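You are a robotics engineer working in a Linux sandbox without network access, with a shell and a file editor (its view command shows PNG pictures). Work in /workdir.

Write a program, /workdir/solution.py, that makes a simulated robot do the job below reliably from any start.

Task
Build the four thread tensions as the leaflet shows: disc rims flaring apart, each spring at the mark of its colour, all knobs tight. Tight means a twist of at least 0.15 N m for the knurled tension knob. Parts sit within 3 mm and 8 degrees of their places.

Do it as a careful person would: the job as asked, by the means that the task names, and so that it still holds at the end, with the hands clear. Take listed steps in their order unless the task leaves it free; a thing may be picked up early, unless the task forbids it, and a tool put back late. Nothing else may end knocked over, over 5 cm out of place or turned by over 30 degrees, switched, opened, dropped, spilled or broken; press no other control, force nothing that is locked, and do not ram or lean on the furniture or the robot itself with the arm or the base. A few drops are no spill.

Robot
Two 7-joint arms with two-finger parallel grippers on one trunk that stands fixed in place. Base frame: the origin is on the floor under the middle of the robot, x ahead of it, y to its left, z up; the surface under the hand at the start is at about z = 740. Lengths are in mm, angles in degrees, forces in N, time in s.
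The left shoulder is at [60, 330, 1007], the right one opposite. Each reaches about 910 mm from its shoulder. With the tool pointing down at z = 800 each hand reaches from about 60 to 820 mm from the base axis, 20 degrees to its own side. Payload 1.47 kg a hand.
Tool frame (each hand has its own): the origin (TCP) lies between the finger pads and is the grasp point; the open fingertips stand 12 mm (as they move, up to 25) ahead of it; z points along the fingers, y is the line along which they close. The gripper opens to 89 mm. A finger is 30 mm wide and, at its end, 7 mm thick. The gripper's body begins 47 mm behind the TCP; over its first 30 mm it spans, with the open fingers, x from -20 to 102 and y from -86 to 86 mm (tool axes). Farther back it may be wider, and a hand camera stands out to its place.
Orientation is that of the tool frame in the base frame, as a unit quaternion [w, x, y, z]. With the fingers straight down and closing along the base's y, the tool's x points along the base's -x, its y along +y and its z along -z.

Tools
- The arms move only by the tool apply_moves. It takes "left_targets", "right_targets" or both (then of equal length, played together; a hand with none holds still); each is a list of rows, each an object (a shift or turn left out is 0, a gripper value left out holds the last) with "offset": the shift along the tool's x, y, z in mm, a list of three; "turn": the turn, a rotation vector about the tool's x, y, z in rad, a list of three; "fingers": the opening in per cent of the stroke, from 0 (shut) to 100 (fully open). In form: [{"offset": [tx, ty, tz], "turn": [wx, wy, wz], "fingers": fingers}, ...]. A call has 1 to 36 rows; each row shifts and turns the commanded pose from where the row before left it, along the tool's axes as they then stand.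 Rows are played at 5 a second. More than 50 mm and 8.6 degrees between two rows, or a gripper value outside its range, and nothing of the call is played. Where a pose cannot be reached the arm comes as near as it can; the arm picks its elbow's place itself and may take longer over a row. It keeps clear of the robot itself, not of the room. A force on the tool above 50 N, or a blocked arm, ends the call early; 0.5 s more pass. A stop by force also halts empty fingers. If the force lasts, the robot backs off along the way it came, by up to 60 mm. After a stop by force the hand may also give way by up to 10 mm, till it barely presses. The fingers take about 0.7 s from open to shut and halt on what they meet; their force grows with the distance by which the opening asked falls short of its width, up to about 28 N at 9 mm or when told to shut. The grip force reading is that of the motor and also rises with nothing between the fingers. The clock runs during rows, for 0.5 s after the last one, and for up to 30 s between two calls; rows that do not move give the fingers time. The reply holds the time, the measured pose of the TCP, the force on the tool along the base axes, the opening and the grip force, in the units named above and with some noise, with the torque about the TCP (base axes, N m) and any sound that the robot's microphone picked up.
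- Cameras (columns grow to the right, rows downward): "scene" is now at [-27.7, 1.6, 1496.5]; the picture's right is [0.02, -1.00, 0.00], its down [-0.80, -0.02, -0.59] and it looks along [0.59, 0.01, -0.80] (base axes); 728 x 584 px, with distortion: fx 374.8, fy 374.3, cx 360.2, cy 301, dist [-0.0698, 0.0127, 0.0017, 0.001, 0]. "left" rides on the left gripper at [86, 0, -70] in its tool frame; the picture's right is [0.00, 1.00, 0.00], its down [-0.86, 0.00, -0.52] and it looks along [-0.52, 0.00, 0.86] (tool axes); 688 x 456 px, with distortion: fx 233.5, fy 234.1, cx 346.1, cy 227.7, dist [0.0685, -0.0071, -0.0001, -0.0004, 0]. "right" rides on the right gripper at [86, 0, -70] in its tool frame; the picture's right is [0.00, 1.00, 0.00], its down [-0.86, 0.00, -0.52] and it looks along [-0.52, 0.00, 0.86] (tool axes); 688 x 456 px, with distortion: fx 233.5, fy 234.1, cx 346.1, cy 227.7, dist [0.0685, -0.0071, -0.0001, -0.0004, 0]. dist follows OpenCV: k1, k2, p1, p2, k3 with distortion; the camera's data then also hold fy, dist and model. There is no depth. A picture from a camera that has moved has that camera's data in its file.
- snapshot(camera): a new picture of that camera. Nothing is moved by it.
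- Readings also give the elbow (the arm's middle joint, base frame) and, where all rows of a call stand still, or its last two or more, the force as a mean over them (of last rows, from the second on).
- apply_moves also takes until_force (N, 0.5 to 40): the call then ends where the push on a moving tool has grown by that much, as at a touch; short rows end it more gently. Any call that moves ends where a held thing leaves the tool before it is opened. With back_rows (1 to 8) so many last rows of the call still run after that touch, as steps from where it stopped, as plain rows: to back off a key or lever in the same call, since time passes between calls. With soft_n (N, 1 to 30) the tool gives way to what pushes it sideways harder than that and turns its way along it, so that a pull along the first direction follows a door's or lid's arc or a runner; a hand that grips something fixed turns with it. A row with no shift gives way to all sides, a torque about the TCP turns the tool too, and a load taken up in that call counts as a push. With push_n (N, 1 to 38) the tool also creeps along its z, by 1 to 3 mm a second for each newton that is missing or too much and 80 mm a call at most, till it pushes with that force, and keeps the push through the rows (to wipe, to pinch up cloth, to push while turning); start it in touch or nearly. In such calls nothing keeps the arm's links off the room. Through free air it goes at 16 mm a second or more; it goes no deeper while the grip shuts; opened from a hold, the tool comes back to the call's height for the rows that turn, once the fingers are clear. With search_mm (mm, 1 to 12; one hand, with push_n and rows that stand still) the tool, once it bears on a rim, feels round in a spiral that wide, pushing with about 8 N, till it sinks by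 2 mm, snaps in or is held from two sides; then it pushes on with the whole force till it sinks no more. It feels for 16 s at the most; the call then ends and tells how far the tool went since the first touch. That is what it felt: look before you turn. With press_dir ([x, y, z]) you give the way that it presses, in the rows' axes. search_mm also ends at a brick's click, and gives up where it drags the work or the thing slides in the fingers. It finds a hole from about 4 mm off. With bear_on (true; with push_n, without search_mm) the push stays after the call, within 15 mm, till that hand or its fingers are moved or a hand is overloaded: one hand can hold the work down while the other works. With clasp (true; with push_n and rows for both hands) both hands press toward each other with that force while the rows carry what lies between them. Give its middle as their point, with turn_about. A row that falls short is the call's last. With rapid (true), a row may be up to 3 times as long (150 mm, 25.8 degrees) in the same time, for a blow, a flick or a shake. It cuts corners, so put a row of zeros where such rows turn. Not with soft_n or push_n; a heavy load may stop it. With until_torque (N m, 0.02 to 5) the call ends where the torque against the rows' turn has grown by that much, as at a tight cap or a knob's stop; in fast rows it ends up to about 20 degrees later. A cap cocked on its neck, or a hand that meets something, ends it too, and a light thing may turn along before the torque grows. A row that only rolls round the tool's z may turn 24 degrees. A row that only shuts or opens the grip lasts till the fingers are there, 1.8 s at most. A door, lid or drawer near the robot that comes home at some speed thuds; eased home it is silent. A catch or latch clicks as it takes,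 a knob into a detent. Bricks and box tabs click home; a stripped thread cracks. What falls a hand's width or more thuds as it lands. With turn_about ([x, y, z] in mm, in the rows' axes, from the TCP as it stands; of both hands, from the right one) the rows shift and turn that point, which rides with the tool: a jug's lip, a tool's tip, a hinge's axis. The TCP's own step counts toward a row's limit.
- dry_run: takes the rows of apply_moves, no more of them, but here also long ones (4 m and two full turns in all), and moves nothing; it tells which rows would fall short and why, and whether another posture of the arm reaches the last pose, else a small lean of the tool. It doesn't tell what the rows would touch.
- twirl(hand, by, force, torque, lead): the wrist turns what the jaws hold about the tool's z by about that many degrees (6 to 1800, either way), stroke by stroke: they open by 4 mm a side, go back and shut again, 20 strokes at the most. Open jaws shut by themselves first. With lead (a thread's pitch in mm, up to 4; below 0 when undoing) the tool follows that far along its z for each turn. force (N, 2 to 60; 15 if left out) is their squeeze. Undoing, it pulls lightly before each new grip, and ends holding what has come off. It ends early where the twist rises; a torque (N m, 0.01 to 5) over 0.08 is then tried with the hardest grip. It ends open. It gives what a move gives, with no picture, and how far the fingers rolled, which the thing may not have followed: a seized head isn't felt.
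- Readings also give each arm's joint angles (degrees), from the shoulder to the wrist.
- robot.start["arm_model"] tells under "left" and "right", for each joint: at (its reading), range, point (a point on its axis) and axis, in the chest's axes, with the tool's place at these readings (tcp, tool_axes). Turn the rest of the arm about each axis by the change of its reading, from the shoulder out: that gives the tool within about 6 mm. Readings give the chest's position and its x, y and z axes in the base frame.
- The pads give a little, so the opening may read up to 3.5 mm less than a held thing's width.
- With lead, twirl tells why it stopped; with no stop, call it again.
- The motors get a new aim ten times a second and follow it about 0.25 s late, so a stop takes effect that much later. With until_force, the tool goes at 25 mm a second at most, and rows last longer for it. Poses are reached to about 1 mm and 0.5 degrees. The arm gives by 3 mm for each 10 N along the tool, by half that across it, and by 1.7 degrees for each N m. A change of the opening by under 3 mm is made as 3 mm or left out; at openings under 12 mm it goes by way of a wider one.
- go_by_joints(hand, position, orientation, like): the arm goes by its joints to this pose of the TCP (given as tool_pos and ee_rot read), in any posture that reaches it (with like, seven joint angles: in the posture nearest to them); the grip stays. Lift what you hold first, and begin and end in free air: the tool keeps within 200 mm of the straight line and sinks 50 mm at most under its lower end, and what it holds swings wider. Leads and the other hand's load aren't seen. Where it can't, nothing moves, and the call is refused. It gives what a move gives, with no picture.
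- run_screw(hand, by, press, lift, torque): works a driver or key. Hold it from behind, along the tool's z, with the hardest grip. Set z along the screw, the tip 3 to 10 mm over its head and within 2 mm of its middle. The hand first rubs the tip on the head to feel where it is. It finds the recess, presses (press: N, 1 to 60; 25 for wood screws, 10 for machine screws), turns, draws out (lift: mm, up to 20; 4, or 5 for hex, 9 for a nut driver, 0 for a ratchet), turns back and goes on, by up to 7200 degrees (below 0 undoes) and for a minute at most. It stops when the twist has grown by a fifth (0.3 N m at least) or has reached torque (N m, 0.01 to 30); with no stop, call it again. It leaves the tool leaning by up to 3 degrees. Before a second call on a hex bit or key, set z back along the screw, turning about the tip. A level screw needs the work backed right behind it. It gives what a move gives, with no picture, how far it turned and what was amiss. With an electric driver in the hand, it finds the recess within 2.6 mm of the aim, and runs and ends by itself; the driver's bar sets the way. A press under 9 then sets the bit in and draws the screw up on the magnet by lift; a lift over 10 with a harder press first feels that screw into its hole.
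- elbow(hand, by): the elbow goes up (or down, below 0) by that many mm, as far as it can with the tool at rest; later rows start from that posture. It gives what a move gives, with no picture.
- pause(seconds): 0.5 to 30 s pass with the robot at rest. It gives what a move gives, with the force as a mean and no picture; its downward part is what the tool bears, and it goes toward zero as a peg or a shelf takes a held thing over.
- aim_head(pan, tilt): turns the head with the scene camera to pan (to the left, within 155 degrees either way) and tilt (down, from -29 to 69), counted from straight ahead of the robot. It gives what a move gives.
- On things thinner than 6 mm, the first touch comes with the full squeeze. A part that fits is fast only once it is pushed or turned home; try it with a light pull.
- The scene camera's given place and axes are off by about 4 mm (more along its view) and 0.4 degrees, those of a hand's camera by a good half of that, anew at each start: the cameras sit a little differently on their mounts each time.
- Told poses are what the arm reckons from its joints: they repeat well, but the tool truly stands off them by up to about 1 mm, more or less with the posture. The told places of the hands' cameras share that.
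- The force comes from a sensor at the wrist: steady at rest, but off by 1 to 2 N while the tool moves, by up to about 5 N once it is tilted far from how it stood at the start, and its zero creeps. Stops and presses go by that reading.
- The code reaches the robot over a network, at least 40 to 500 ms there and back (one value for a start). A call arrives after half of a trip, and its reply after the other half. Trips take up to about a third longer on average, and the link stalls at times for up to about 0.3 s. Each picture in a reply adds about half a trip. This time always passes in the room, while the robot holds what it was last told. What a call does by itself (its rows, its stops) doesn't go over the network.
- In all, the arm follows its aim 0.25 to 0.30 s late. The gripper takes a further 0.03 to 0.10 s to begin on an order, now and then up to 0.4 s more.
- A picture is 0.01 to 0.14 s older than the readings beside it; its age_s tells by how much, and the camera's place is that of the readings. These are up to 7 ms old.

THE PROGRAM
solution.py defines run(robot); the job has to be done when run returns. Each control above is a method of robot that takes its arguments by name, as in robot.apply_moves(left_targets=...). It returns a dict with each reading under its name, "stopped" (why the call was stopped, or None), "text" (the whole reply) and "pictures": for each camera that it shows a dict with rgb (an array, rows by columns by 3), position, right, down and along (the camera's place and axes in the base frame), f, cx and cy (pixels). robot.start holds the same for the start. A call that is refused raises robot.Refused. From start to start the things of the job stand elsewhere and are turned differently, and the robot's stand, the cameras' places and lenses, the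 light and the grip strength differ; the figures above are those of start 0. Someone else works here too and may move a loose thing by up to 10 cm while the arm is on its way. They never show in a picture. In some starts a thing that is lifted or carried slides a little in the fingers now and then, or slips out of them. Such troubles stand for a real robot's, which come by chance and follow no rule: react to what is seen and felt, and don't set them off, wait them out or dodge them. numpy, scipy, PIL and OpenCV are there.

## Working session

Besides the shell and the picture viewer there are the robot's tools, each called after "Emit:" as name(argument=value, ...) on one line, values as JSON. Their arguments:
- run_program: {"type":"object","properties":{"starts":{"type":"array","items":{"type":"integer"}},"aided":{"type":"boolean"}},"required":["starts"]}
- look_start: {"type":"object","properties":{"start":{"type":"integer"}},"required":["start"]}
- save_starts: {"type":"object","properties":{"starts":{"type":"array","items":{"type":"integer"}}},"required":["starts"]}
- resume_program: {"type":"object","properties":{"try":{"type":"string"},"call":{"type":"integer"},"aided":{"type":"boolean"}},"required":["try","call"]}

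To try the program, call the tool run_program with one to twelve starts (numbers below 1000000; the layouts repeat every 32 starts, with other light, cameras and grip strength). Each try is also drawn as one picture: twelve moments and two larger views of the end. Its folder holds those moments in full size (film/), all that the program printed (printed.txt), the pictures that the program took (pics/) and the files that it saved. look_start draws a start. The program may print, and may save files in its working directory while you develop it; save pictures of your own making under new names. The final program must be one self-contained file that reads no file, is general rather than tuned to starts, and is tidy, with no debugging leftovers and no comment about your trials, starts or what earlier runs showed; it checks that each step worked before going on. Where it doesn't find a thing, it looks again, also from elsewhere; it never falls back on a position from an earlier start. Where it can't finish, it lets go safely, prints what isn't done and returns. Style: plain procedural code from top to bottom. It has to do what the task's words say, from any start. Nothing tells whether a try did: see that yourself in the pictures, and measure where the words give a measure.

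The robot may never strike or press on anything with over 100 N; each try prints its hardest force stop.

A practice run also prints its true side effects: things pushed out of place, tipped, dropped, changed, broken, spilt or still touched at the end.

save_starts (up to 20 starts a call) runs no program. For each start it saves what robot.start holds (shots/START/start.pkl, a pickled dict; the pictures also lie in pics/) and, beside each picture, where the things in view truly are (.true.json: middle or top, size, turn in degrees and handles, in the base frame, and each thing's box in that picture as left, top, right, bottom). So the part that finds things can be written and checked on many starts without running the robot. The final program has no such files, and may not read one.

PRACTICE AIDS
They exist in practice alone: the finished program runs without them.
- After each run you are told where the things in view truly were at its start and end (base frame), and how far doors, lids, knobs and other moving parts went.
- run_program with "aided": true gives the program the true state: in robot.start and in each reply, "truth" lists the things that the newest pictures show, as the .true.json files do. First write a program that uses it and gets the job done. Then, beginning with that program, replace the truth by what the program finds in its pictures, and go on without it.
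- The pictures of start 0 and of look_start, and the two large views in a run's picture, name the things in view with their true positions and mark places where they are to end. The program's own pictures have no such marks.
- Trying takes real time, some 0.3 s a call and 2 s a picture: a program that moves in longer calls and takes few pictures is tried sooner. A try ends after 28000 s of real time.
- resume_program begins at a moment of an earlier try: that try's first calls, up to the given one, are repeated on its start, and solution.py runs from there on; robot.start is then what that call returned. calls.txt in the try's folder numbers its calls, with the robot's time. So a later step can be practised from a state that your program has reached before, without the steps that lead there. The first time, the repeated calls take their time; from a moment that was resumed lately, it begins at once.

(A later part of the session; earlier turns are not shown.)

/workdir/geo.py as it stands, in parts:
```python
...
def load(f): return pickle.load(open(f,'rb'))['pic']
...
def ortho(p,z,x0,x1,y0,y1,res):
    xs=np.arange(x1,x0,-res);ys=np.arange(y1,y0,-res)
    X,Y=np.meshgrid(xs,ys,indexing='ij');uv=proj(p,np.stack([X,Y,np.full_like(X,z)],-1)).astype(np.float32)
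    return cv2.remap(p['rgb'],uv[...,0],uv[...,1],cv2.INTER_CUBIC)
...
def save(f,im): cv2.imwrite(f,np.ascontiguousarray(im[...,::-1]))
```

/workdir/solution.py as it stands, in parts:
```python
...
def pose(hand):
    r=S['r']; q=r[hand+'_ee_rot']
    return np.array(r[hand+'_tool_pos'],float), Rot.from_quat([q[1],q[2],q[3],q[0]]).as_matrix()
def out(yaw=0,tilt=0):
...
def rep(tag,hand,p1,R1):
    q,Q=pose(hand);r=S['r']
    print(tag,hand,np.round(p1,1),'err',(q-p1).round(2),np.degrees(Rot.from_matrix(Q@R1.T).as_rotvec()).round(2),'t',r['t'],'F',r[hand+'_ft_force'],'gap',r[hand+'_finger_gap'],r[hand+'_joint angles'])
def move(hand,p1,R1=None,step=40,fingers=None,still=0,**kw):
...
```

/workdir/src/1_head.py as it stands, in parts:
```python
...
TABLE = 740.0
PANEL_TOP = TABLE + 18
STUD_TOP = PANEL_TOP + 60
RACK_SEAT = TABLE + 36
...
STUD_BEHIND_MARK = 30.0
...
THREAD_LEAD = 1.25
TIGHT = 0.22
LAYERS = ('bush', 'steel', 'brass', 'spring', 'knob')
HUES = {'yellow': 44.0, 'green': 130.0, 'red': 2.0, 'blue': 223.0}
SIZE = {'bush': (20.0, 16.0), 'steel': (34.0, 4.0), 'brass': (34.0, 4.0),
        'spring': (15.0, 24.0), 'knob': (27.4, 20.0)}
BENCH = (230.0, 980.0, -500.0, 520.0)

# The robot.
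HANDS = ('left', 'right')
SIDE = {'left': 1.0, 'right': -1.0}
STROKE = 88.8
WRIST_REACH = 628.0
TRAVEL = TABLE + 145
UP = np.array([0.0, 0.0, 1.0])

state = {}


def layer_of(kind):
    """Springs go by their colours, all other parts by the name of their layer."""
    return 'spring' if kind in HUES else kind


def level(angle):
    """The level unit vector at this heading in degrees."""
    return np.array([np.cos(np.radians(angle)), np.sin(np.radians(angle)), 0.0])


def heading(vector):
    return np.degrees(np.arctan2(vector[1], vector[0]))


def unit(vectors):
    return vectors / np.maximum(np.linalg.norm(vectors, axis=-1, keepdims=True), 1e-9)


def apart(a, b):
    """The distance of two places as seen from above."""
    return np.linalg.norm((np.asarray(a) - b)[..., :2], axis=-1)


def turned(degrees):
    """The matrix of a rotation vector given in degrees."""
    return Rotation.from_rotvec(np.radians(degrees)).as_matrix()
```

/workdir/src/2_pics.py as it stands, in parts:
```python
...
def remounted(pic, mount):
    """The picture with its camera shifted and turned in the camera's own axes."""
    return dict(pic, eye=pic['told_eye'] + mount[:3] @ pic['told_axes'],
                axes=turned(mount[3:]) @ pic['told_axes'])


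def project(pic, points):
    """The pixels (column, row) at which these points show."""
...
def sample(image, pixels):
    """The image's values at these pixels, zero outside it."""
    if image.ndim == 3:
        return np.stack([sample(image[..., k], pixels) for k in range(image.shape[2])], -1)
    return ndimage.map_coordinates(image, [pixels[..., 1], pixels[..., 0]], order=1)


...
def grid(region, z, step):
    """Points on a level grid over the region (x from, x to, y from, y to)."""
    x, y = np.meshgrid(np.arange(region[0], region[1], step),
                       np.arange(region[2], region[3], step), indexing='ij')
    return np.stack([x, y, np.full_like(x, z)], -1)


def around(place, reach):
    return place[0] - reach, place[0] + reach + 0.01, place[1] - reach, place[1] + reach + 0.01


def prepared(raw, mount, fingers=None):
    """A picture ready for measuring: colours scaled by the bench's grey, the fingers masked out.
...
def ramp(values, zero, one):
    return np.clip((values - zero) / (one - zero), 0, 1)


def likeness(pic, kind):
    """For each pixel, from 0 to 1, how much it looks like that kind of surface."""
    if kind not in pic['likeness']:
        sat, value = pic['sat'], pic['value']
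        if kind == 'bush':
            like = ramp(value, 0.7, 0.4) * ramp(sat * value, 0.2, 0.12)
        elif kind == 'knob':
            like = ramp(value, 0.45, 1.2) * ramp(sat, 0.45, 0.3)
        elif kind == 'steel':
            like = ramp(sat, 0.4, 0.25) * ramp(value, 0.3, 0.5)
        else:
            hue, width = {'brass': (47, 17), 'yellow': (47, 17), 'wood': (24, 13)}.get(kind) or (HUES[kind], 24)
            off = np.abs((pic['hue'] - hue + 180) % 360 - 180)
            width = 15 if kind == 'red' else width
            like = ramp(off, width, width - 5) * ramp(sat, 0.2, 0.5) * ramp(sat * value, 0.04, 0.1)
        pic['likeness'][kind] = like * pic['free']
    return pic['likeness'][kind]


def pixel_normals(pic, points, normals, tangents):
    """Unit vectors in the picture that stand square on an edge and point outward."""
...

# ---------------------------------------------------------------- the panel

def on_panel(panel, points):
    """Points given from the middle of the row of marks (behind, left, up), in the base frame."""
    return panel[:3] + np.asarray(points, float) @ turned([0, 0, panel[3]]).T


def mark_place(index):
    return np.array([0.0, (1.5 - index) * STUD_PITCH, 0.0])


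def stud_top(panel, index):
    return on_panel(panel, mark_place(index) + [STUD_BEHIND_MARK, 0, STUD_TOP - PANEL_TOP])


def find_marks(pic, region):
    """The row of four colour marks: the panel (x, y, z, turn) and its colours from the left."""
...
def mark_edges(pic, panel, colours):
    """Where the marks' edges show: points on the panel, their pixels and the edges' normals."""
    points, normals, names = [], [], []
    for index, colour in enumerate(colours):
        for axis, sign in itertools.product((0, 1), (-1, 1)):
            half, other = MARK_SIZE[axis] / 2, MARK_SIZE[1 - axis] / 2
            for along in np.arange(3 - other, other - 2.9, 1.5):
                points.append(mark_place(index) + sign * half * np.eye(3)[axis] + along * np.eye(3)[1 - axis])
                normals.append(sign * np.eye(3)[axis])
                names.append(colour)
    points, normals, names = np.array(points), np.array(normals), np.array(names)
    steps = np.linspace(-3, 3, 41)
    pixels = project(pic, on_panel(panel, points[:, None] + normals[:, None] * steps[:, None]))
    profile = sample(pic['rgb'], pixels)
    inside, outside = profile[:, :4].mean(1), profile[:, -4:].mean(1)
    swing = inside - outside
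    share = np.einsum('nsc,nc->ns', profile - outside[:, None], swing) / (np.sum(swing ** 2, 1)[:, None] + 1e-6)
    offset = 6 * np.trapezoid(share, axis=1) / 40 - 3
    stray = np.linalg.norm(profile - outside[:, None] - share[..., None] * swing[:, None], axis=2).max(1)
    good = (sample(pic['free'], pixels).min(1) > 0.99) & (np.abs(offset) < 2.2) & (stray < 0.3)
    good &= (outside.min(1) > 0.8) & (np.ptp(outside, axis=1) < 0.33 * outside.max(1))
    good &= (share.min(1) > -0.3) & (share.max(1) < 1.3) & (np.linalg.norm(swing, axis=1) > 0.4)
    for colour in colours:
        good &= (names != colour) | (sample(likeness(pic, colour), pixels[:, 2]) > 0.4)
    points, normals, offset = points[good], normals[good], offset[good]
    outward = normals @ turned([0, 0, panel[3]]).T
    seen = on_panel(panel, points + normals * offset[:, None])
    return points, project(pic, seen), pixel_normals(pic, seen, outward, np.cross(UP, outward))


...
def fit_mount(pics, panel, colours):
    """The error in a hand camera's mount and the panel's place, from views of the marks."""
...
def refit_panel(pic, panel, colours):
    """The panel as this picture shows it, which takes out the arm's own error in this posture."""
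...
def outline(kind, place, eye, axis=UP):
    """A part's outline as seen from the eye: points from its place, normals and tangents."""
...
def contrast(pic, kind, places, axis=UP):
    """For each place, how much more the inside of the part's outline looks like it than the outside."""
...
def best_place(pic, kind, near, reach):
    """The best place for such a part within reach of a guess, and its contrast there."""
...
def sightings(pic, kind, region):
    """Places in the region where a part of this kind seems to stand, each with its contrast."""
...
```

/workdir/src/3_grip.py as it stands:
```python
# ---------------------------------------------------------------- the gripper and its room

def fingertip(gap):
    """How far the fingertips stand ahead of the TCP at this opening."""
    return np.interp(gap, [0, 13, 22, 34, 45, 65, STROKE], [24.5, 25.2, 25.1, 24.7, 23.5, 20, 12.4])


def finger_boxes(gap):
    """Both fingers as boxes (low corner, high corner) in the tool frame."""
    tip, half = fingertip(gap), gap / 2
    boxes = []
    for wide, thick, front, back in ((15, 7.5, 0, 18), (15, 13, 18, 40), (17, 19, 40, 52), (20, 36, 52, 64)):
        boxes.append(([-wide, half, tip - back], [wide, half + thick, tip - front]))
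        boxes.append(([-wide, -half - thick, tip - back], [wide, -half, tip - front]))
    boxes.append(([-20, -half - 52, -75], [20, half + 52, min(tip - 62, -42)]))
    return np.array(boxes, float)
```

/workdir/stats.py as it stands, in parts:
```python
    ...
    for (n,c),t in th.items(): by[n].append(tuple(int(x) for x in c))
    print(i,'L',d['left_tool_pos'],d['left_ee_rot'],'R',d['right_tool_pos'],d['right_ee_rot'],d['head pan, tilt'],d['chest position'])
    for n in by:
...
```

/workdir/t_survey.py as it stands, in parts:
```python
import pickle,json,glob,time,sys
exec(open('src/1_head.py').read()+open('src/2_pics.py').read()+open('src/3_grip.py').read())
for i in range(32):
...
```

View /workdir/v/m2.png

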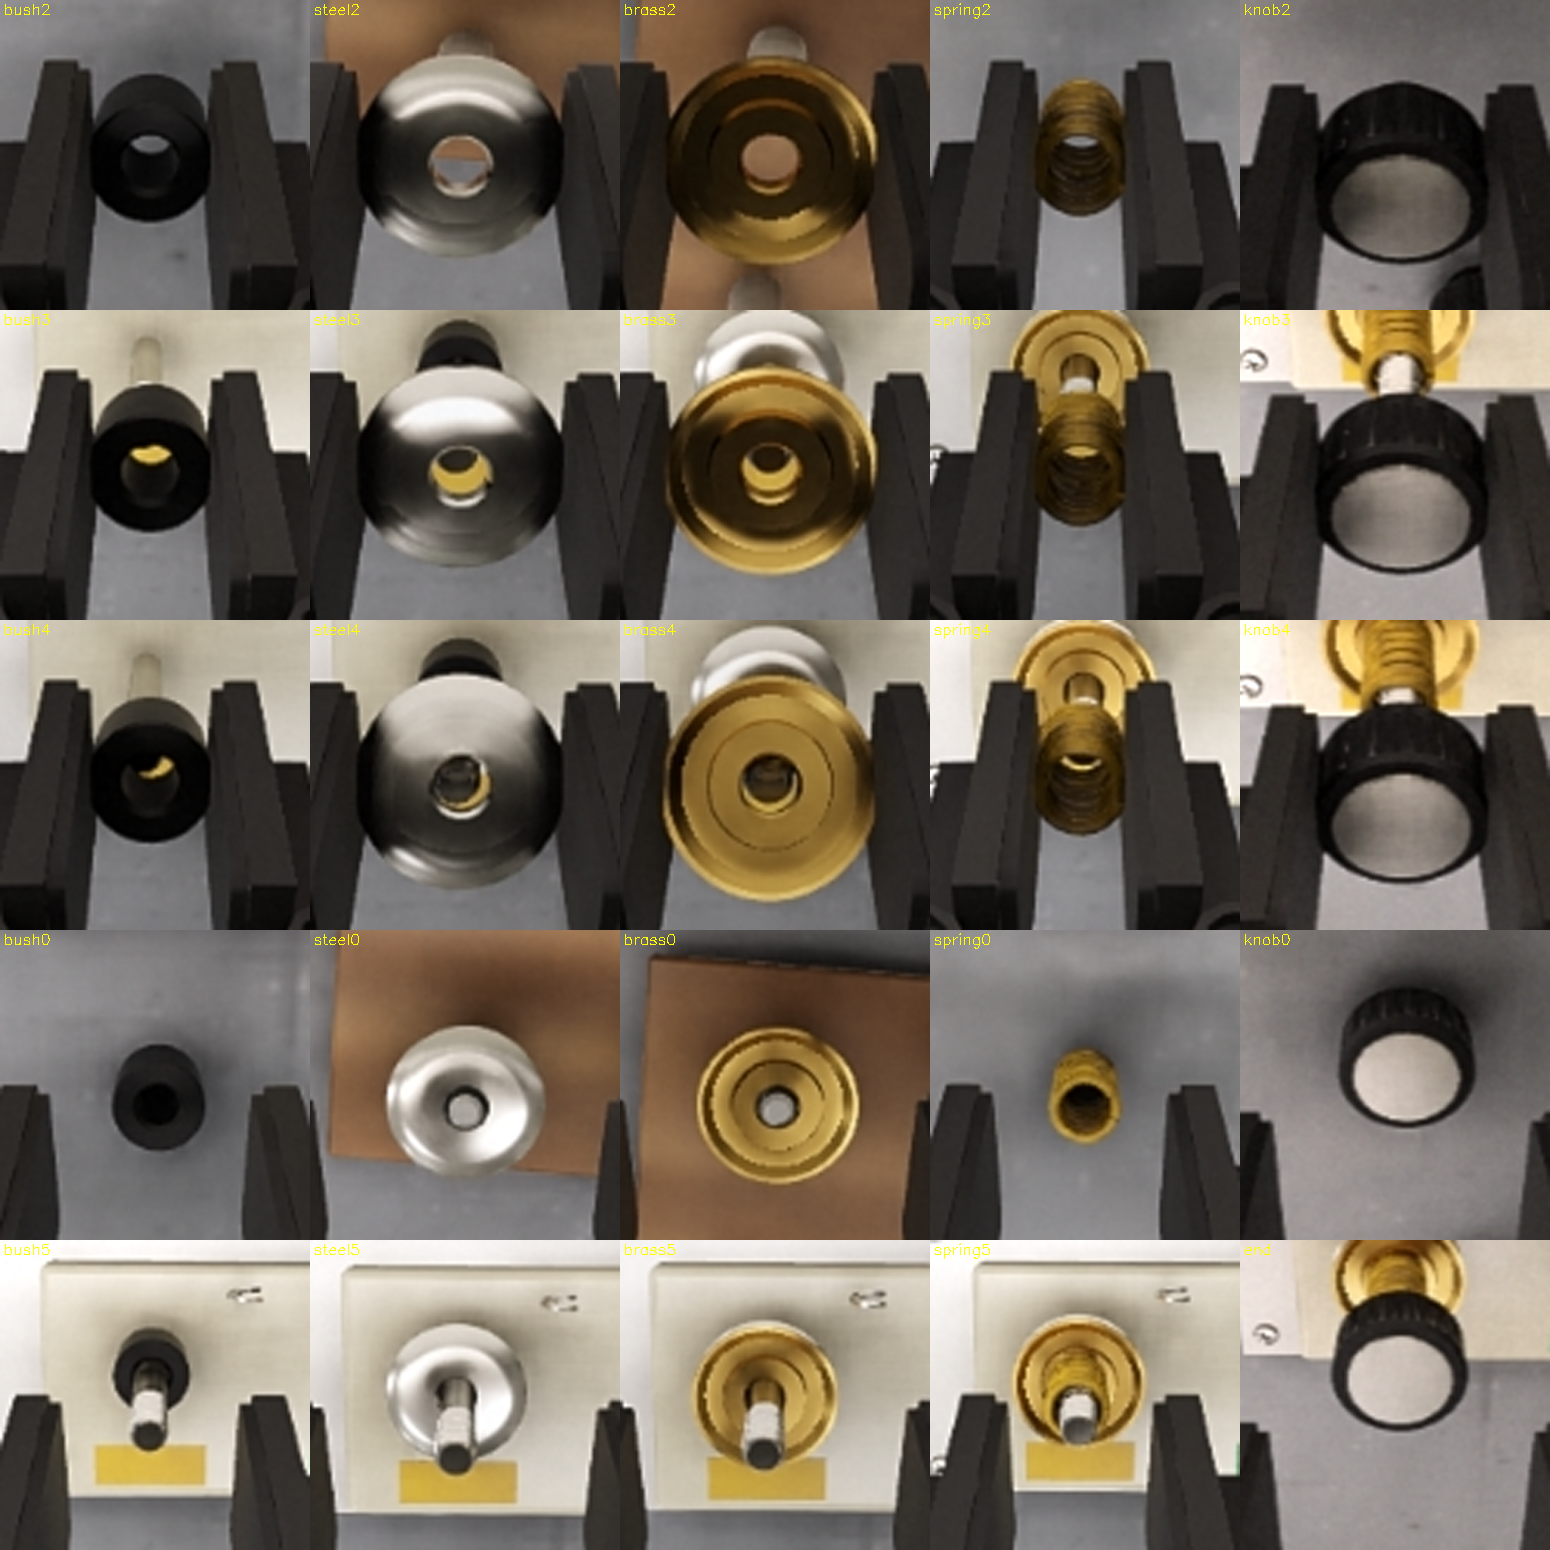

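```bash
cd /workdir; df -h . | tail -1; ls runs/005_start0/pics | head -5; cat runs/005_start0/pics/$(ls runs/005_start0/pics | grep json | head -1) | head -c 600; python3 -c "
from geo import *
p=load('runs/005_start0/s0.pkl')
a=ortho(p,740,200,1100,-620,620,1.4)
b=p['rgb']
H=max(a.shape[0],b.shape[0]);W=np.zeros((H,a.shape[1]+b.shape[1],3),np.uint8);W[:a.shape[0],:a.shape[1]]=a;W[:b.shape[0],a.shape[1]:]=b
save('v/m1.png',W)"
```

```text
/dev/vda        252G  1.7G   80G   3% /
000_left.json
000_left.png
000_right.json
000_right.png
000_scene.json
{"position": [388.8, 383.0, 1149.9], "right": [0.0014, 1.0, -0.0], "down": [0.8556, -0.0011, 0.5176], "along": [0.5177, -0.0007, -0.8556], "f": 233.5, "cx": 346.1, "cy": 227.7, "fy": 234.1, "dist": [0.0685, -0.0071, -0.0001, -0.0004, 0], "model": "radial", "age_s": 0.043}
```

View /workdir/v/m1.png

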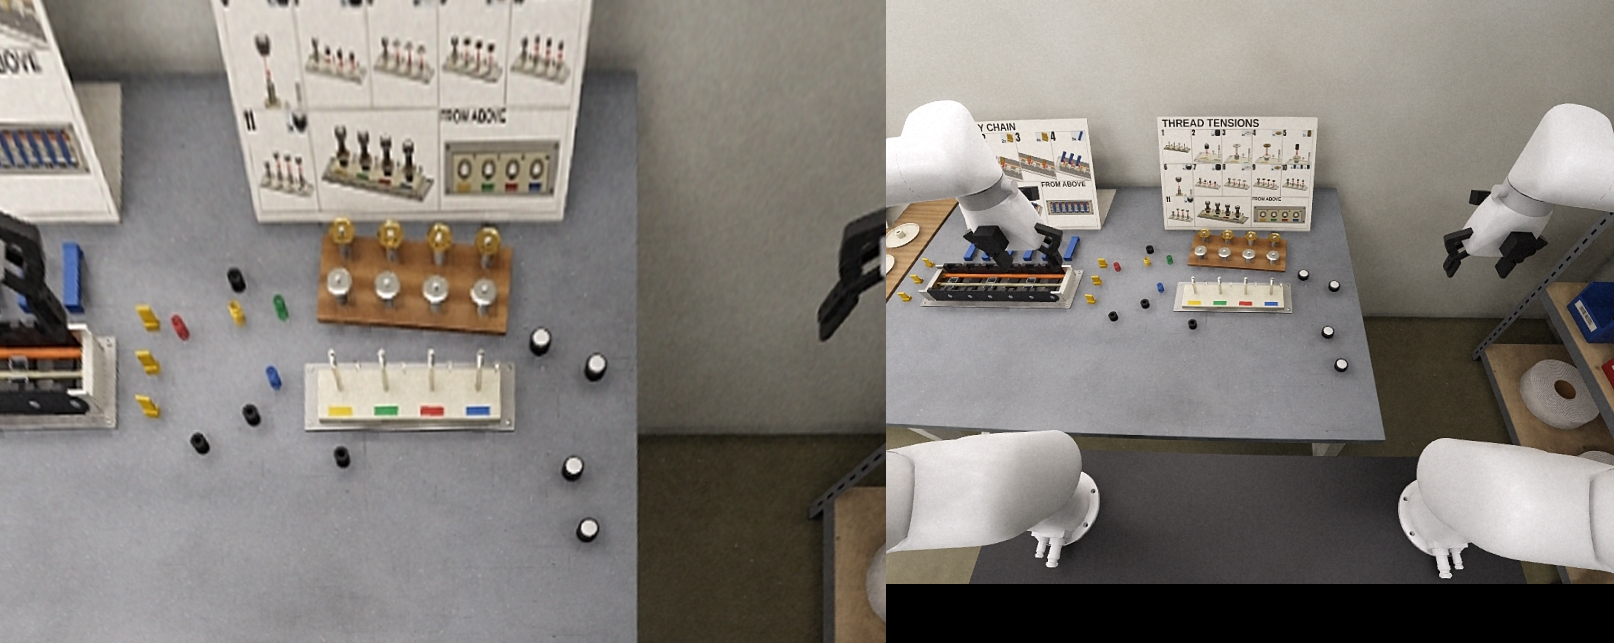

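```bash
cd /workdir; python3 - <<'EOF'
import re
s=open('src/1_head.py').read()
s=s.replace("""BENCH = (230.0, 980.0, -500.0, 520.0)
""","""BENCH = (230.0, 980.0, -500.0, 520.0)
ROOM = (100.0, 1120.0, -660.0, 680.0)
CELL = 2.0
""")
s=s.replace("""TRAVEL = TABLE + 145
""","""TRAVEL = TABLE + 150
FRONT = 660.0
SQUEEZE = 9.0
""")
s=s.replace("""state = {}
""","""state = {}


class Trouble(Exception):
    \"\"\"Something that keeps the job from being finished.\"\"\"
""")
open('src/1_head.py','w').write(s)
s=open('src/2_pics.py').read()
s=s.replace("""            like = ramp(off, width, width - 5) * ramp(sat, 0.2, 0.5) * ramp(sat * value, 0.04, 0.1)
""","""            pale, full = (0.13, 0.35) if kind == 'green' else (0.2, 0.5)
            like = ramp(off, width, width - 5) * ramp(sat, pale, full) * ramp(sat * value, 0.04, 0.1)
""")
s=s.replace("""            width = 15 if kind == 'red' else width
""","""            width = {'red': 15, 'green': 35}.get(kind, width)
""")
s=s.replace('''

# ---------------------------------------------------------------- the panel
''','''

def steps_along(pic, lines):
    """Reads rows of pixels that cross an edge from the inside out.

    Gives for each row where the edge lies (from -1 to 1), whether it is one clean step,
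    and the colours inside and outside.
    """
    profile = sample(pic['rgb'], lines)
    inside, outside = profile[:, :3].mean(1), profile[:, -3:].mean(1)
    swing = inside - outside
    size = np.linalg.norm(swing, axis=1) + 1e-6
    share = np.einsum('nsc,nc->ns', profile - outside[:, None], swing) / size[:, None] ** 2
    stray = np.linalg.norm(profile - outside[:, None] - share[..., None] * swing[:, None], axis=2).max(1)
    offset = 2 * share.mean(1) - 1
    clean = (sample(pic['free'], lines).min(1) > 0.99) & (np.abs(offset) < 0.73) & (size > 0.12)
    clean &= (share.min(1) > -0.35) & (share.max(1) < 1.35) & (stray < 0.05 + 0.3 * size)
    return offset, clean, inside, outside


# ---------------------------------------------------------------- the panel
''')
a=s.index("    steps = np.linspace(-3, 3, 41)");b=s.index("    for colour in colours:\n        good &=")
s=s[:a]+'''    steps = np.linspace(-3, 3, 31)
    pixels = project(pic, on_panel(panel, points[:, None] + normals[:, None] * steps[:, None]))
    offset, good, inside, outside = steps_along(pic, pixels)
    good &= (outside.min(1) > 0.8) & (np.ptp(outside, axis=1) < 0.33 * outside.max(1))
    good &= np.linalg.norm(inside - outside, axis=1) > 0.4
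'''+s[b:]
s=s.replace("points, normals, offset = points[good], normals[good], offset[good]","points, normals, offset = points[good], normals[good], 3.1 * offset[good]")
s=s.rstrip('\n')+'''


def edginess(pic, kind, places, axis):
    """For each place, the share of the part's outline along which the picture has an edge."""
    middle = places.reshape(-1, 3).mean(0)
    points, normals, tangents = outline(kind, middle, pic['eye'], axis)
    across = pixel_normals(pic, middle + points, normals, tangents)
    pixels = project(pic, places[..., None, :] + points)
    step = np.linalg.norm(sample(pic['rgb'], pixels + across) - sample(pic['rgb'], pixels - across), axis=-1)
    free = sample(pic['free'], pixels) > 0.99
    return np.sum(np.tanh(step / 0.4) * free, -1) / np.maximum(free.sum(-1), 20)


def fit_outline(pic, kind, place, axis, pivot, height):
    """Fits the part's outline to the edges in the picture, beginning at this place and axis.

    The part may turn about the pivot, and its place is taken to be near the given height.
    Gives the place, the axis and the number of edge points that agree.
    """
    def posed(x):
        return place + x[:3], turned(pivot * x[3]) @ axis

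    def misses(x):
        at, along = posed(x)
        drawn = project(pic, at + points @ turned(pivot * (x[3] - turn)).T)
        return np.r_[(np.sum((drawn - seen) * across, -1) + x[4]) / 0.8,
                     x[:2] / 5, (at[2] - height) / 0.3, x[3] / 5, x[4] / 0.15]

    x = np.zeros(5)
    for _ in range(5):
        (at, along), turn = posed(x), x[3]
        points, normals, tangents = outline(kind, at, pic['eye'], along)
        pixels, across = project(pic, at + points), pixel_normals(pic, at + points, normals, tangents)
        offset, good, _, _ = steps_along(pic, pixels[:, None] + across[:, None] * np.linspace(-2.5, 2.5, 21)[:, None])
        points, across, seen = points[good], across[good], (pixels + 2.6 * offset[:, None] * across)[good]
        x = least_squares(misses, x, loss='cauchy', f_scale=1.0).x
    return (*posed(x), int(np.sum(np.abs(misses(x)[:-5]) < 1)))

'''
open('src/2_pics.py','w').write(s)
EOF
cat >> src/3_grip.py <<'EOF'

def gripper_points(gap):
    """Points all over the fingers, the gripper's body, its camera and the wrist, in the tool frame."""
    body = [([0, -27, -100], [102, 27, -47]), ([-40, -62, -160], [40, 62, -70]), ([-50, -50, -280], [50, 50, -160])]
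    points = []
    for low, high in [*finger_boxes(gap), *np.array(body, float)]:
        counts = np.ceil((high - low) / np.interp(high[2], [-70, -15], [14, 4])).astype(int) + 1
        block = np.stack(np.meshgrid(*map(np.linspace, low, high, counts)), -1).reshape(-1, 3)
        points.append(block[np.any((block == low) | (block == high), axis=1)])
    return np.concatenate(points)


def cells(points):
    """The cells of the room's map in which these points lie."""
    rows = np.clip(np.rint((points[..., 0] - ROOM[0]) / CELL), 0, (ROOM[1] - ROOM[0]) / CELL - 1)
    columns = np.clip(np.rint((points[..., 1] - ROOM[2]) / CELL), 0, (ROOM[3] - ROOM[2]) / CELL - 1)
    return rows.astype(int), columns.astype(int)


def widened(heights, margin):
    size = 2 * int(round(margin / CELL)) + 1
    return cv2.dilate(heights, cv2.getStructuringElement(cv2.MORPH_ELLIPSE, (size, size)))


def seat_height(layers):
    """The height of a stack of so many layers."""
    return PANEL_TOP + sum(SIZE[layer][1] for layer in LAYERS[:layers])


def skyline(but_part=None, but_stud=None):
    """A map of how high things stand on the bench, without one part or one stud."""
    posts = [(place, 8, RACK_SEAT + 7) for place in state['pins']]
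    for part in state['parts']:
        width, height = SIZE[layer_of(part['kind'])]
        if part is not but_part:
            posts.append((part['place'], width / 2, part['place'][2] + height))
    for index, built in enumerate(state['built']):
        stud = stud_top(state['panel']['scene'], index)
        guide = on_panel(state['panel']['scene'], mark_place(index) + [STUD_BEHIND_MARK + 22, -24, 0])
        posts.append((guide, 5, PANEL_TOP + 19))
        posts += [(stud, SIZE[LAYERS[k]][0] / 2, seat_height(k + 1)) for k in range(built)]
        if index != but_stud:
            posts.append((stud, 4, STUD_TOP))
    heights = np.full_like(state['ground'], TABLE)
    for place, radius, top in sorted(posts, key=lambda post: post[2]):
        row, column = cells(place)
        cv2.circle(heights, (int(column), int(row)), int(np.ceil(radius / CELL)), float(top), -1)
    return np.maximum(heights, state['ground'])


def clearance(heights, points):
    """How far the lowest of these points stays above the things under it."""
    return np.min(points[..., 2] - heights[cells(points)], -1)

EOF
cat > src/4_move.py <<'EOF'

# ---------------------------------------------------------------- moving

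def command(name, **arguments):
    state['reply'] = getattr(state['robot'], name)(**arguments)
    return state['reply']


def reading(hand, name):
    return state['reply'][f'{hand}_{name}']


def tool_pose(hand):
    w, x, y, z = reading(hand, 'ee_rot')
    return np.array(reading(hand, 'tool_pos'), float), Rotation.from_quat([x, y, z, w]).as_matrix()


def look(camera):
    raw = state['robot'].snapshot(camera=camera)['pictures'][camera]
    fingers = (*tool_pose(camera), reading(camera, 'finger_gap')) if camera in HANDS else None
    return prepared(raw, state['mount'][camera], fingers)


def shoulder(hand):
    return np.array([60.0, 330.0 * SIDE[hand], 1007.0])


def outward(hand, position):
    return heading(position - shoulder(hand))


def stretch(hand, position, axes):
    """How far from the shoulder the wrist has to be for this pose of the tool."""
    back = position - 247 * axes[:, 2] - shoulder(hand)
    along = back @ axes[:, 2]
    return np.hypot(along, np.linalg.norm(back - along * axes[:, 2]) - 76)


def axes_of(angles):
    """The tool's axes from its lean (a level rotation vector) and the heading of its camera side."""
    return turned([angles[0], angles[1], 0]) @ turned([0, 0, angles[2]]) @ np.diag([1.0, -1, -1])


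def angles_of(axes, near):
    """The reverse of axes_of, with the heading as near as can be to a given one."""
    lean = unit(np.cross(-UP, axes[:, 2])) * np.degrees(np.arccos(np.clip(-axes[2, 2], -1, 1)))
    return np.array([lean[0], lean[1], near + (heading(turned(-lean) @ axes[:, 0]) - near + 180) % 360 - 180])


def tool_axes(yaw, tilt, roll=0.0):
    """The fingers tilted from straight down toward the heading yaw; without roll the camera is on that side."""
    return axes_of([*(tilt * level(yaw - 90))[:2], yaw + roll])


def glide(hand, *poses, step=45.0, gap=None, settle=2, **guard):
    """Moves the tool in straight lines through poses (position, axes). Tells whether it got there."""
    position, axes = tool_pose(hand)
    angles = angles_of(axes, outward(hand, position) - reading(hand, 'joint angles')[6])
    rows = []
    for goal, goal_axes in poses:
        goal_angles = angles_of(goal_axes, outward(hand, goal))
        count = int(max(np.linalg.norm(goal - position) / step, np.linalg.norm(goal_angles - angles) / 7.5)) + 1
        for point, angles in zip(np.linspace(position, goal, count + 1)[1:],
                                 np.linspace(angles, goal_angles, count + 1)[1:]):
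            rows.append({'offset': (axes.T @ (point - position)).tolist(),
                         'turn': Rotation.from_matrix(axes.T @ axes_of(angles)).as_rotvec().tolist()})
            position, axes = point, axes_of(angles)
    rows += [{'offset': [0, 0, 0]} for _ in range(settle)]
    if gap is not None:
        rows[0]['fingers'] = 100 * gap / STROKE
    for first in range(0, len(rows), 36):
        if command('apply_moves', **{f'{hand}_targets': rows[first:first + 36]}, **guard)['stopped']:
            return False
    return True


def set_fingers(hand, gap):
    command('apply_moves', **{f'{hand}_targets': [{'fingers': 100 * gap / STROKE}]})
    return reading(hand, 'finger_gap')


def rise(hand, height=TRAVEL, step=25.0):
    position, axes = tool_pose(hand)
    if position[2] < height - 1:
        glide(hand, (np.r_[position[:2], height], axes), step=step)


def travel(hand, goal, goal_axes, gap=None):
    """Takes the tool to a pose above everything on the bench, keeping in front of the leaflets."""
    for other in HANDS:
        if other != hand and other in state['working']:
            park(other)
    state['working'].add(hand)
    rise(hand)
    position, axes = tool_pose(hand)
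    above = np.r_[goal[:2], max(goal[2], TRAVEL)]
    poses = []
    if apart(position, goal) > 40 or np.trace(axes.T @ goal_axes) < 2.9:
        poses = [(np.r_[FRONT, place[1:]], facing) for place, facing in ((position, axes), (above, goal_axes))
                 if place[0] > FRONT + 15]
    poses.append((above, goal_axes))
    if not glide(hand, *poses, gap=gap):
        raise Trouble(f'the {hand} arm was stopped on its way')
    if apart(tool_pose(hand)[0], above) > 2.5:
        glide(hand, (above + 4 * UP, goal_axes), (above, goal_axes))
    if apart(tool_pose(hand)[0], above) > 5:
        raise Trouble(f'the {hand} arm cannot reach its aim')
    return goal[2] >= TRAVEL or glide(hand, (goal, goal_axes), step=20, until_force=8)


def parking_pose(hand):
    return np.array([350.0, 490.0 * SIDE[hand], 1010.0]), tool_axes(0, 0)


def park(hand):
    state['working'] = set()
    travel(hand, *parking_pose(hand))
    state['working'] = set()

EOF
cat > src/5_survey.py <<'EOF'

# ---------------------------------------------------------------- looking round

def panel_area(points, margin=0.0):
    """Which of the points lie over the panel's base plate."""
    panel = state['panel']['scene']
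    local = (points - panel[:3]) @ turned([0, 0, panel[3]])
    return (np.abs(local[..., 0] - 25) < 48 + margin) & (np.abs(local[..., 1]) < 150 + margin)


def behind_stack(pic, kind, place):
    """Whether a stack on the panel stands between the camera and a part at this place."""
    middle = place + UP * SIZE[layer_of(kind)][1] / 2
    for index, built in enumerate(state['built']):
        heights = np.linspace(PANEL_TOP, seat_height(built), 12)[:, None]
        sight = middle + (pic['eye'] - middle) * (heights - middle[2]) / (pic['eye'][2] - middle[2])
        if built and apart(sight, stud_top(state['panel']['scene'], index)).min() < 22:
            return True
    return False


def map_ground(pic):
    """Maps the leaflets as slopes, and the panel and the rack as slabs."""
    points = grid(ROOM, TABLE, CELL)
    pixels = project(pic, points)
    ground = np.full(points.shape[:2], TABLE, np.float32)
    ground[panel_area(points)] = TABLE + 6
    ground[panel_area(points, -12)] = PANEL_TOP
    wood = (sample(likeness(pic, 'wood'), project(pic, points + 10 * UP)) > 0.4).astype(np.uint8)
    wood = cv2.morphologyEx(wood, cv2.MORPH_OPEN, np.ones((5, 5), np.uint8))
    wood = cv2.morphologyEx(wood, cv2.MORPH_CLOSE, np.ones((25, 25), np.uint8)) > 0
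    ground[wood & ~panel_area(points)] = TABLE + 11
    paper = (sample(pic['value'], pixels) > 1.17) & (sample(pic['sat'], pixels) < 0.3)
    paper &= (points[..., 0] > state['panel']['scene'][0] + 170) & (ground == TABLE)
    paper = cv2.morphologyEx(paper.astype(np.uint8), cv2.MORPH_OPEN, np.ones((2, 22), np.uint8))
    behind = np.cumsum(np.maximum.accumulate(paper, axis=0), axis=0) * CELL
    state['ground'] = np.maximum(ground, TABLE + np.minimum(behind * np.tan(np.radians(60)), 270)).astype(np.float32)
    state['wood'] = wood


def map_clutter(pic):
    """Maps whatever else shows on the bench, as being about as high as a hand is wide."""
    points = grid(ROOM, TABLE + 15, CELL)
    pixels = project(pic, points)
    odd = (sample(likeness(pic, 'bush'), pixels) > 0.6) | (sample(pic['sat'], pixels) > 0.35)
    odd &= ~panel_area(points, 10) & (widened(state['wood'].astype(np.uint8), 24) == 0)
    for part in state['parts']:
        odd &= apart(points, part['place']) > SIZE[layer_of(part['kind'])][0] / 2 + 16
    odd = cv2.morphologyEx(odd.astype(np.uint8), cv2.MORPH_OPEN, np.ones((2, 2), np.uint8))
    state['clutter'] = (TABLE + 45.0 * odd).astype(np.float32)


def loose_parts(pic, region):
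    """The loose parts that the picture shows in this region, each as kind, place and score."""
    found = []
    for kind in ('knob', 'steel', 'brass', *HUES, 'bush'):
        for place, score in sightings(pic, kind, region):
            on_rack = widened(state['wood'].astype(np.uint8), 0)[cells(place)]
            if kind in ('steel', 'brass'):
                likely = on_rack and score > 0.5
            else:
                likely = state['ground'][cells(place)] == TABLE and score > 0.42
            likely = likely and not panel_area(place) and not behind_stack(pic, kind, place)
            if likely and all(apart(place, part['place']) > 22 for part in found):
                found.append({'kind': kind, 'place': place, 'score': score})
    return found


def find_panel():
    """Finds the panel with the head's camera, which turns to other views if need be."""
    for pan, tilt in ((0, 52), (-12, 45), (12, 58), (0, 40)):
        command('aim_head', pan=pan, tilt=tilt)
        found = find_marks(look('scene'), BENCH)
        if found:
            state['panel'] = {'scene': found[0]}
            state['colours'] = found[1]
            return
    raise Trouble('the panel with its colour marks is not to be seen')


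def calibrate(hand):
    """Views the marks from several sides to learn how the hand's camera sits and where the panel is."""
    middle = state['panel']['scene'][:3]
    yaw = outward(hand, middle)
    pics = []
    for extra in (0, 25):
        for roll, ahead, aside in ((-135, 70, 0), (-70, 20, 60), (0, 100, -70), (0, 0, 50), (70, 80, -50), (135, 30, 0)):
            for tilt in range(15, 45, 5):
                axes = tool_axes(yaw, tilt, roll * (1 - extra / 100))
                position = middle - axes @ [ahead, aside, 160 + extra]
                position[2] = max(position[2], TRAVEL)
                if stretch(hand, position, axes) < WRIST_REACH - 10:
                    travel(hand, position, axes, gap=STROKE)
                    pics.append(look(hand))
                    break
        found = fit_mount(pics, state['panel']['scene'], state['colours'])
        if found:
            state['mount'][hand], state['panel'][hand] = found
            return
    raise Trouble(f'the {hand} camera does not show the colour marks well enough')


def survey():
    """With the hands out of the way, notes from the head's camera what stands where."""
    for hand in list(state['working']):
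        park(hand)
    pic = look('scene')
    panel = np.mean([state['panel'][hand] for hand in HANDS], 0)
    seen = find_marks(pic, around(panel, 170))
    if seen:
        state['mount']['scene'][:3] += pic['told_axes'] @ (panel - seen[0])[:3]
        pic = remounted(pic, state['mount']['scene'])
    state['panel']['scene'] = panel
    map_ground(pic)
    hidden = [part for part in state['parts'] if behind_stack(pic, part['kind'], part['place'])]
    state['parts'] = loose_parts(pic, BENCH) + hidden
    state['pins'] += [part['place'] for part in state['parts'] if part['kind'] in ('steel', 'brass')]
    map_clutter(pic)

EOF
cat > src/6_work.py <<'EOF'

# ---------------------------------------------------------------- planning a grip

def opening(kind):
    return SIZE[layer_of(kind)][0] + (10 if kind in ('steel', 'brass') else 13)


def planned_hold(kind, tilt):
    """Where a part's place is to be in the tool frame when it is gripped at this tilt."""
    axes = tool_axes(0, tilt)
    tip = fingertip(SIZE[layer_of(kind)][0])
    if kind in ('steel', 'brass'):
        return np.array([0, 0, tip - 11]) - 2 * axes[2]
    through = np.array([-0.24 * tilt * (kind != 'knob'), 0, tip])
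    lowest = np.array([-15.0 * np.sign(tilt), 0, tip])
    spare = {'bush': 2.0, 'spring': 3.0, 'knob': 6.0}[layer_of(kind)]
    return through - axes[2] * (spare + axes[2] @ (through - lowest))


def best_yaw(hand, place, hold, tilt, body, maps, wish, give=0.0):
    """The cost, the tool's axes and the rise above the place that suit best for working there.

    maps are height maps, each with the cost of touching it. The tool may stay up to give higher.
    """
    best = (np.inf, None, 0.0)
    for turn in np.arange(-105, 106, 15):
        yaw = outward(hand, place) + turn
        axes = tool_axes(yaw, tilt)
        position = place - axes @ hold
        far = max(stretch(hand, np.r_[position[:2], z], axes) for z in (position[2], TRAVEL + 10))
        if far > WRIST_REACH:
            continue
        points = position + body @ axes.T
        lift = np.clip(1 - clearance(maps[1][0], points), 0, give)
        cost = (turn / 60) ** 2 + ((yaw - wish) / 60) ** 2 + max(far - 590, 0) / 25 + lift / 10
        cost += sum(price for heights, price in maps if clearance(heights, points) + lift < 0.5)
        if cost < best[0]:
            best = (cost, axes, lift)
    return best


def priced_maps(heights):
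    maps = [(widened(heights, margin), price) for margin, price in ((2, 100), (4, 6), (8, 2), (14, 1))]
    return maps + [(widened(state['clutter'], margin), price) for margin, price in ((2, 8), (10, 2))]


def plan_job(part, goal, index=None, hands=HANDS):
    """The best hand, tilt and headings to take a part and put it at a goal, on a stud or on the bench."""
    kind = part['kind']
    body = gripper_points(opening(kind))
    from_maps, to_maps = priced_maps(skyline(but_part=part)), priced_maps(skyline(part, index))
    give = 0 if index is None else max(STUD_TOP - 14 - goal[2], 0)
    best = None
    for hand, tilt in itertools.product(hands, (0,) if kind == 'knob' and index is not None else (0, 12, 24, 34, 44)):
        hold = planned_hold(kind, tilt)
        take = best_yaw(hand, part['place'], hold, tilt, body, from_maps, outward(hand, part['place']))
        put = best_yaw(hand, goal, hold, tilt, body, to_maps, 0, give)
        cost = take[0] + put[0] + (((tilt - 24) / 12) ** 2 if kind != 'knob' else tilt / 12)
        if cost < (best['cost'] if best else 60):
            best = {'cost': cost, 'hand': hand, 'tilt': tilt, 'hold': hold, 'take': take[1], 'put': put[1],
                    'goal': goal, 'lift': put[2], 'index': index}
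    return best


def free_spots():
    """Places in front of the robot where there is room to stand a part."""
    taken = widened(np.maximum(skyline(), state['clutter']), 50)
    spots = grid((340, 480, -120, 160), TABLE, 20).reshape(-1, 3)
    spots = spots[taken[cells(spots)] == TABLE]
    return spots[np.argsort(apart(spots, [400, 20, 0]))]


def plan_part(part, index):
    """A plan straight to the stud, or else one to a free spot from where there is such a plan."""
    seat = np.r_[stud_top(state['panel']['scene'], index)[:2], seat_height(state['built'][index])]
    plan = plan_job(part, seat, index)
    for spot in free_spots()[:1] if not plan else ():
        plan = plan_job(part, spot)
        if plan:
            plan['cost'] += 30
    return plan


# ---------------------------------------------------------------- taking a part

def is_genuine(pic, kind, place):
    """Whether what stands there has such a part's hole, or its cap if it is a knob."""
    width, height = SIZE[layer_of(kind)]
    ring = np.array([level(angle) for angle in range(0, 360, 20)])

    def share(surface, radius):
        return sample(likeness(pic, surface), project(pic, place + height * UP + radius * ring)).mean()

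    def brightness(radius):
        return sample(pic['value'], project(pic, place + height * UP + radius * ring)).mean()

    if kind == 'bush':
        return share('bush', 7.5) > 0.6 and share('bush', 3) > 0.5
    if kind == 'knob':
        return share('bush', 12) > 0.5 and share('bush', 5) < 0.4
    if kind in HUES:
        return share(kind, 6.3) > 0.55 and brightness(2) < 0.8 * brightness(6.3)
    return True


def close_look(hand, part):
    """Looks for the part round about where it was and notes its place. Tells whether it is there."""
    pic, kind = look(hand), part['kind']
    others = [other['place'] for other in state['parts'] if other is not part and other['kind'] == kind]
    found = [best_place(pic, kind, part['place'], 9)]
    if found[0][1] < 0.55:
        found = [(place, score) for place, score in sightings(pic, kind, around(part['place'], 115))
                 if not panel_area(place) and all(apart(place, other) > 15 for other in others)]
    for place, score in found:
        if score >= 0.55 and is_genuine(pic, kind, place):
            part['place'] = fit_outline(pic, kind, place, UP, np.zeros(3), place[2])[0]
            part['score'] = 1.0
            return True
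    return False


def forget(part):
    state['parts'] = [other for other in state['parts'] if other is not part]


def is_held(hand, kind):
    return abs(reading(hand, 'finger_gap') - SIZE[layer_of(kind)][0]) < 3.5


def take(part, index, plan):
    """Picks the part up. Gives the plan with its place in the tool frame, or None if that failed."""
    kind = part['kind']
    for _ in range(4):
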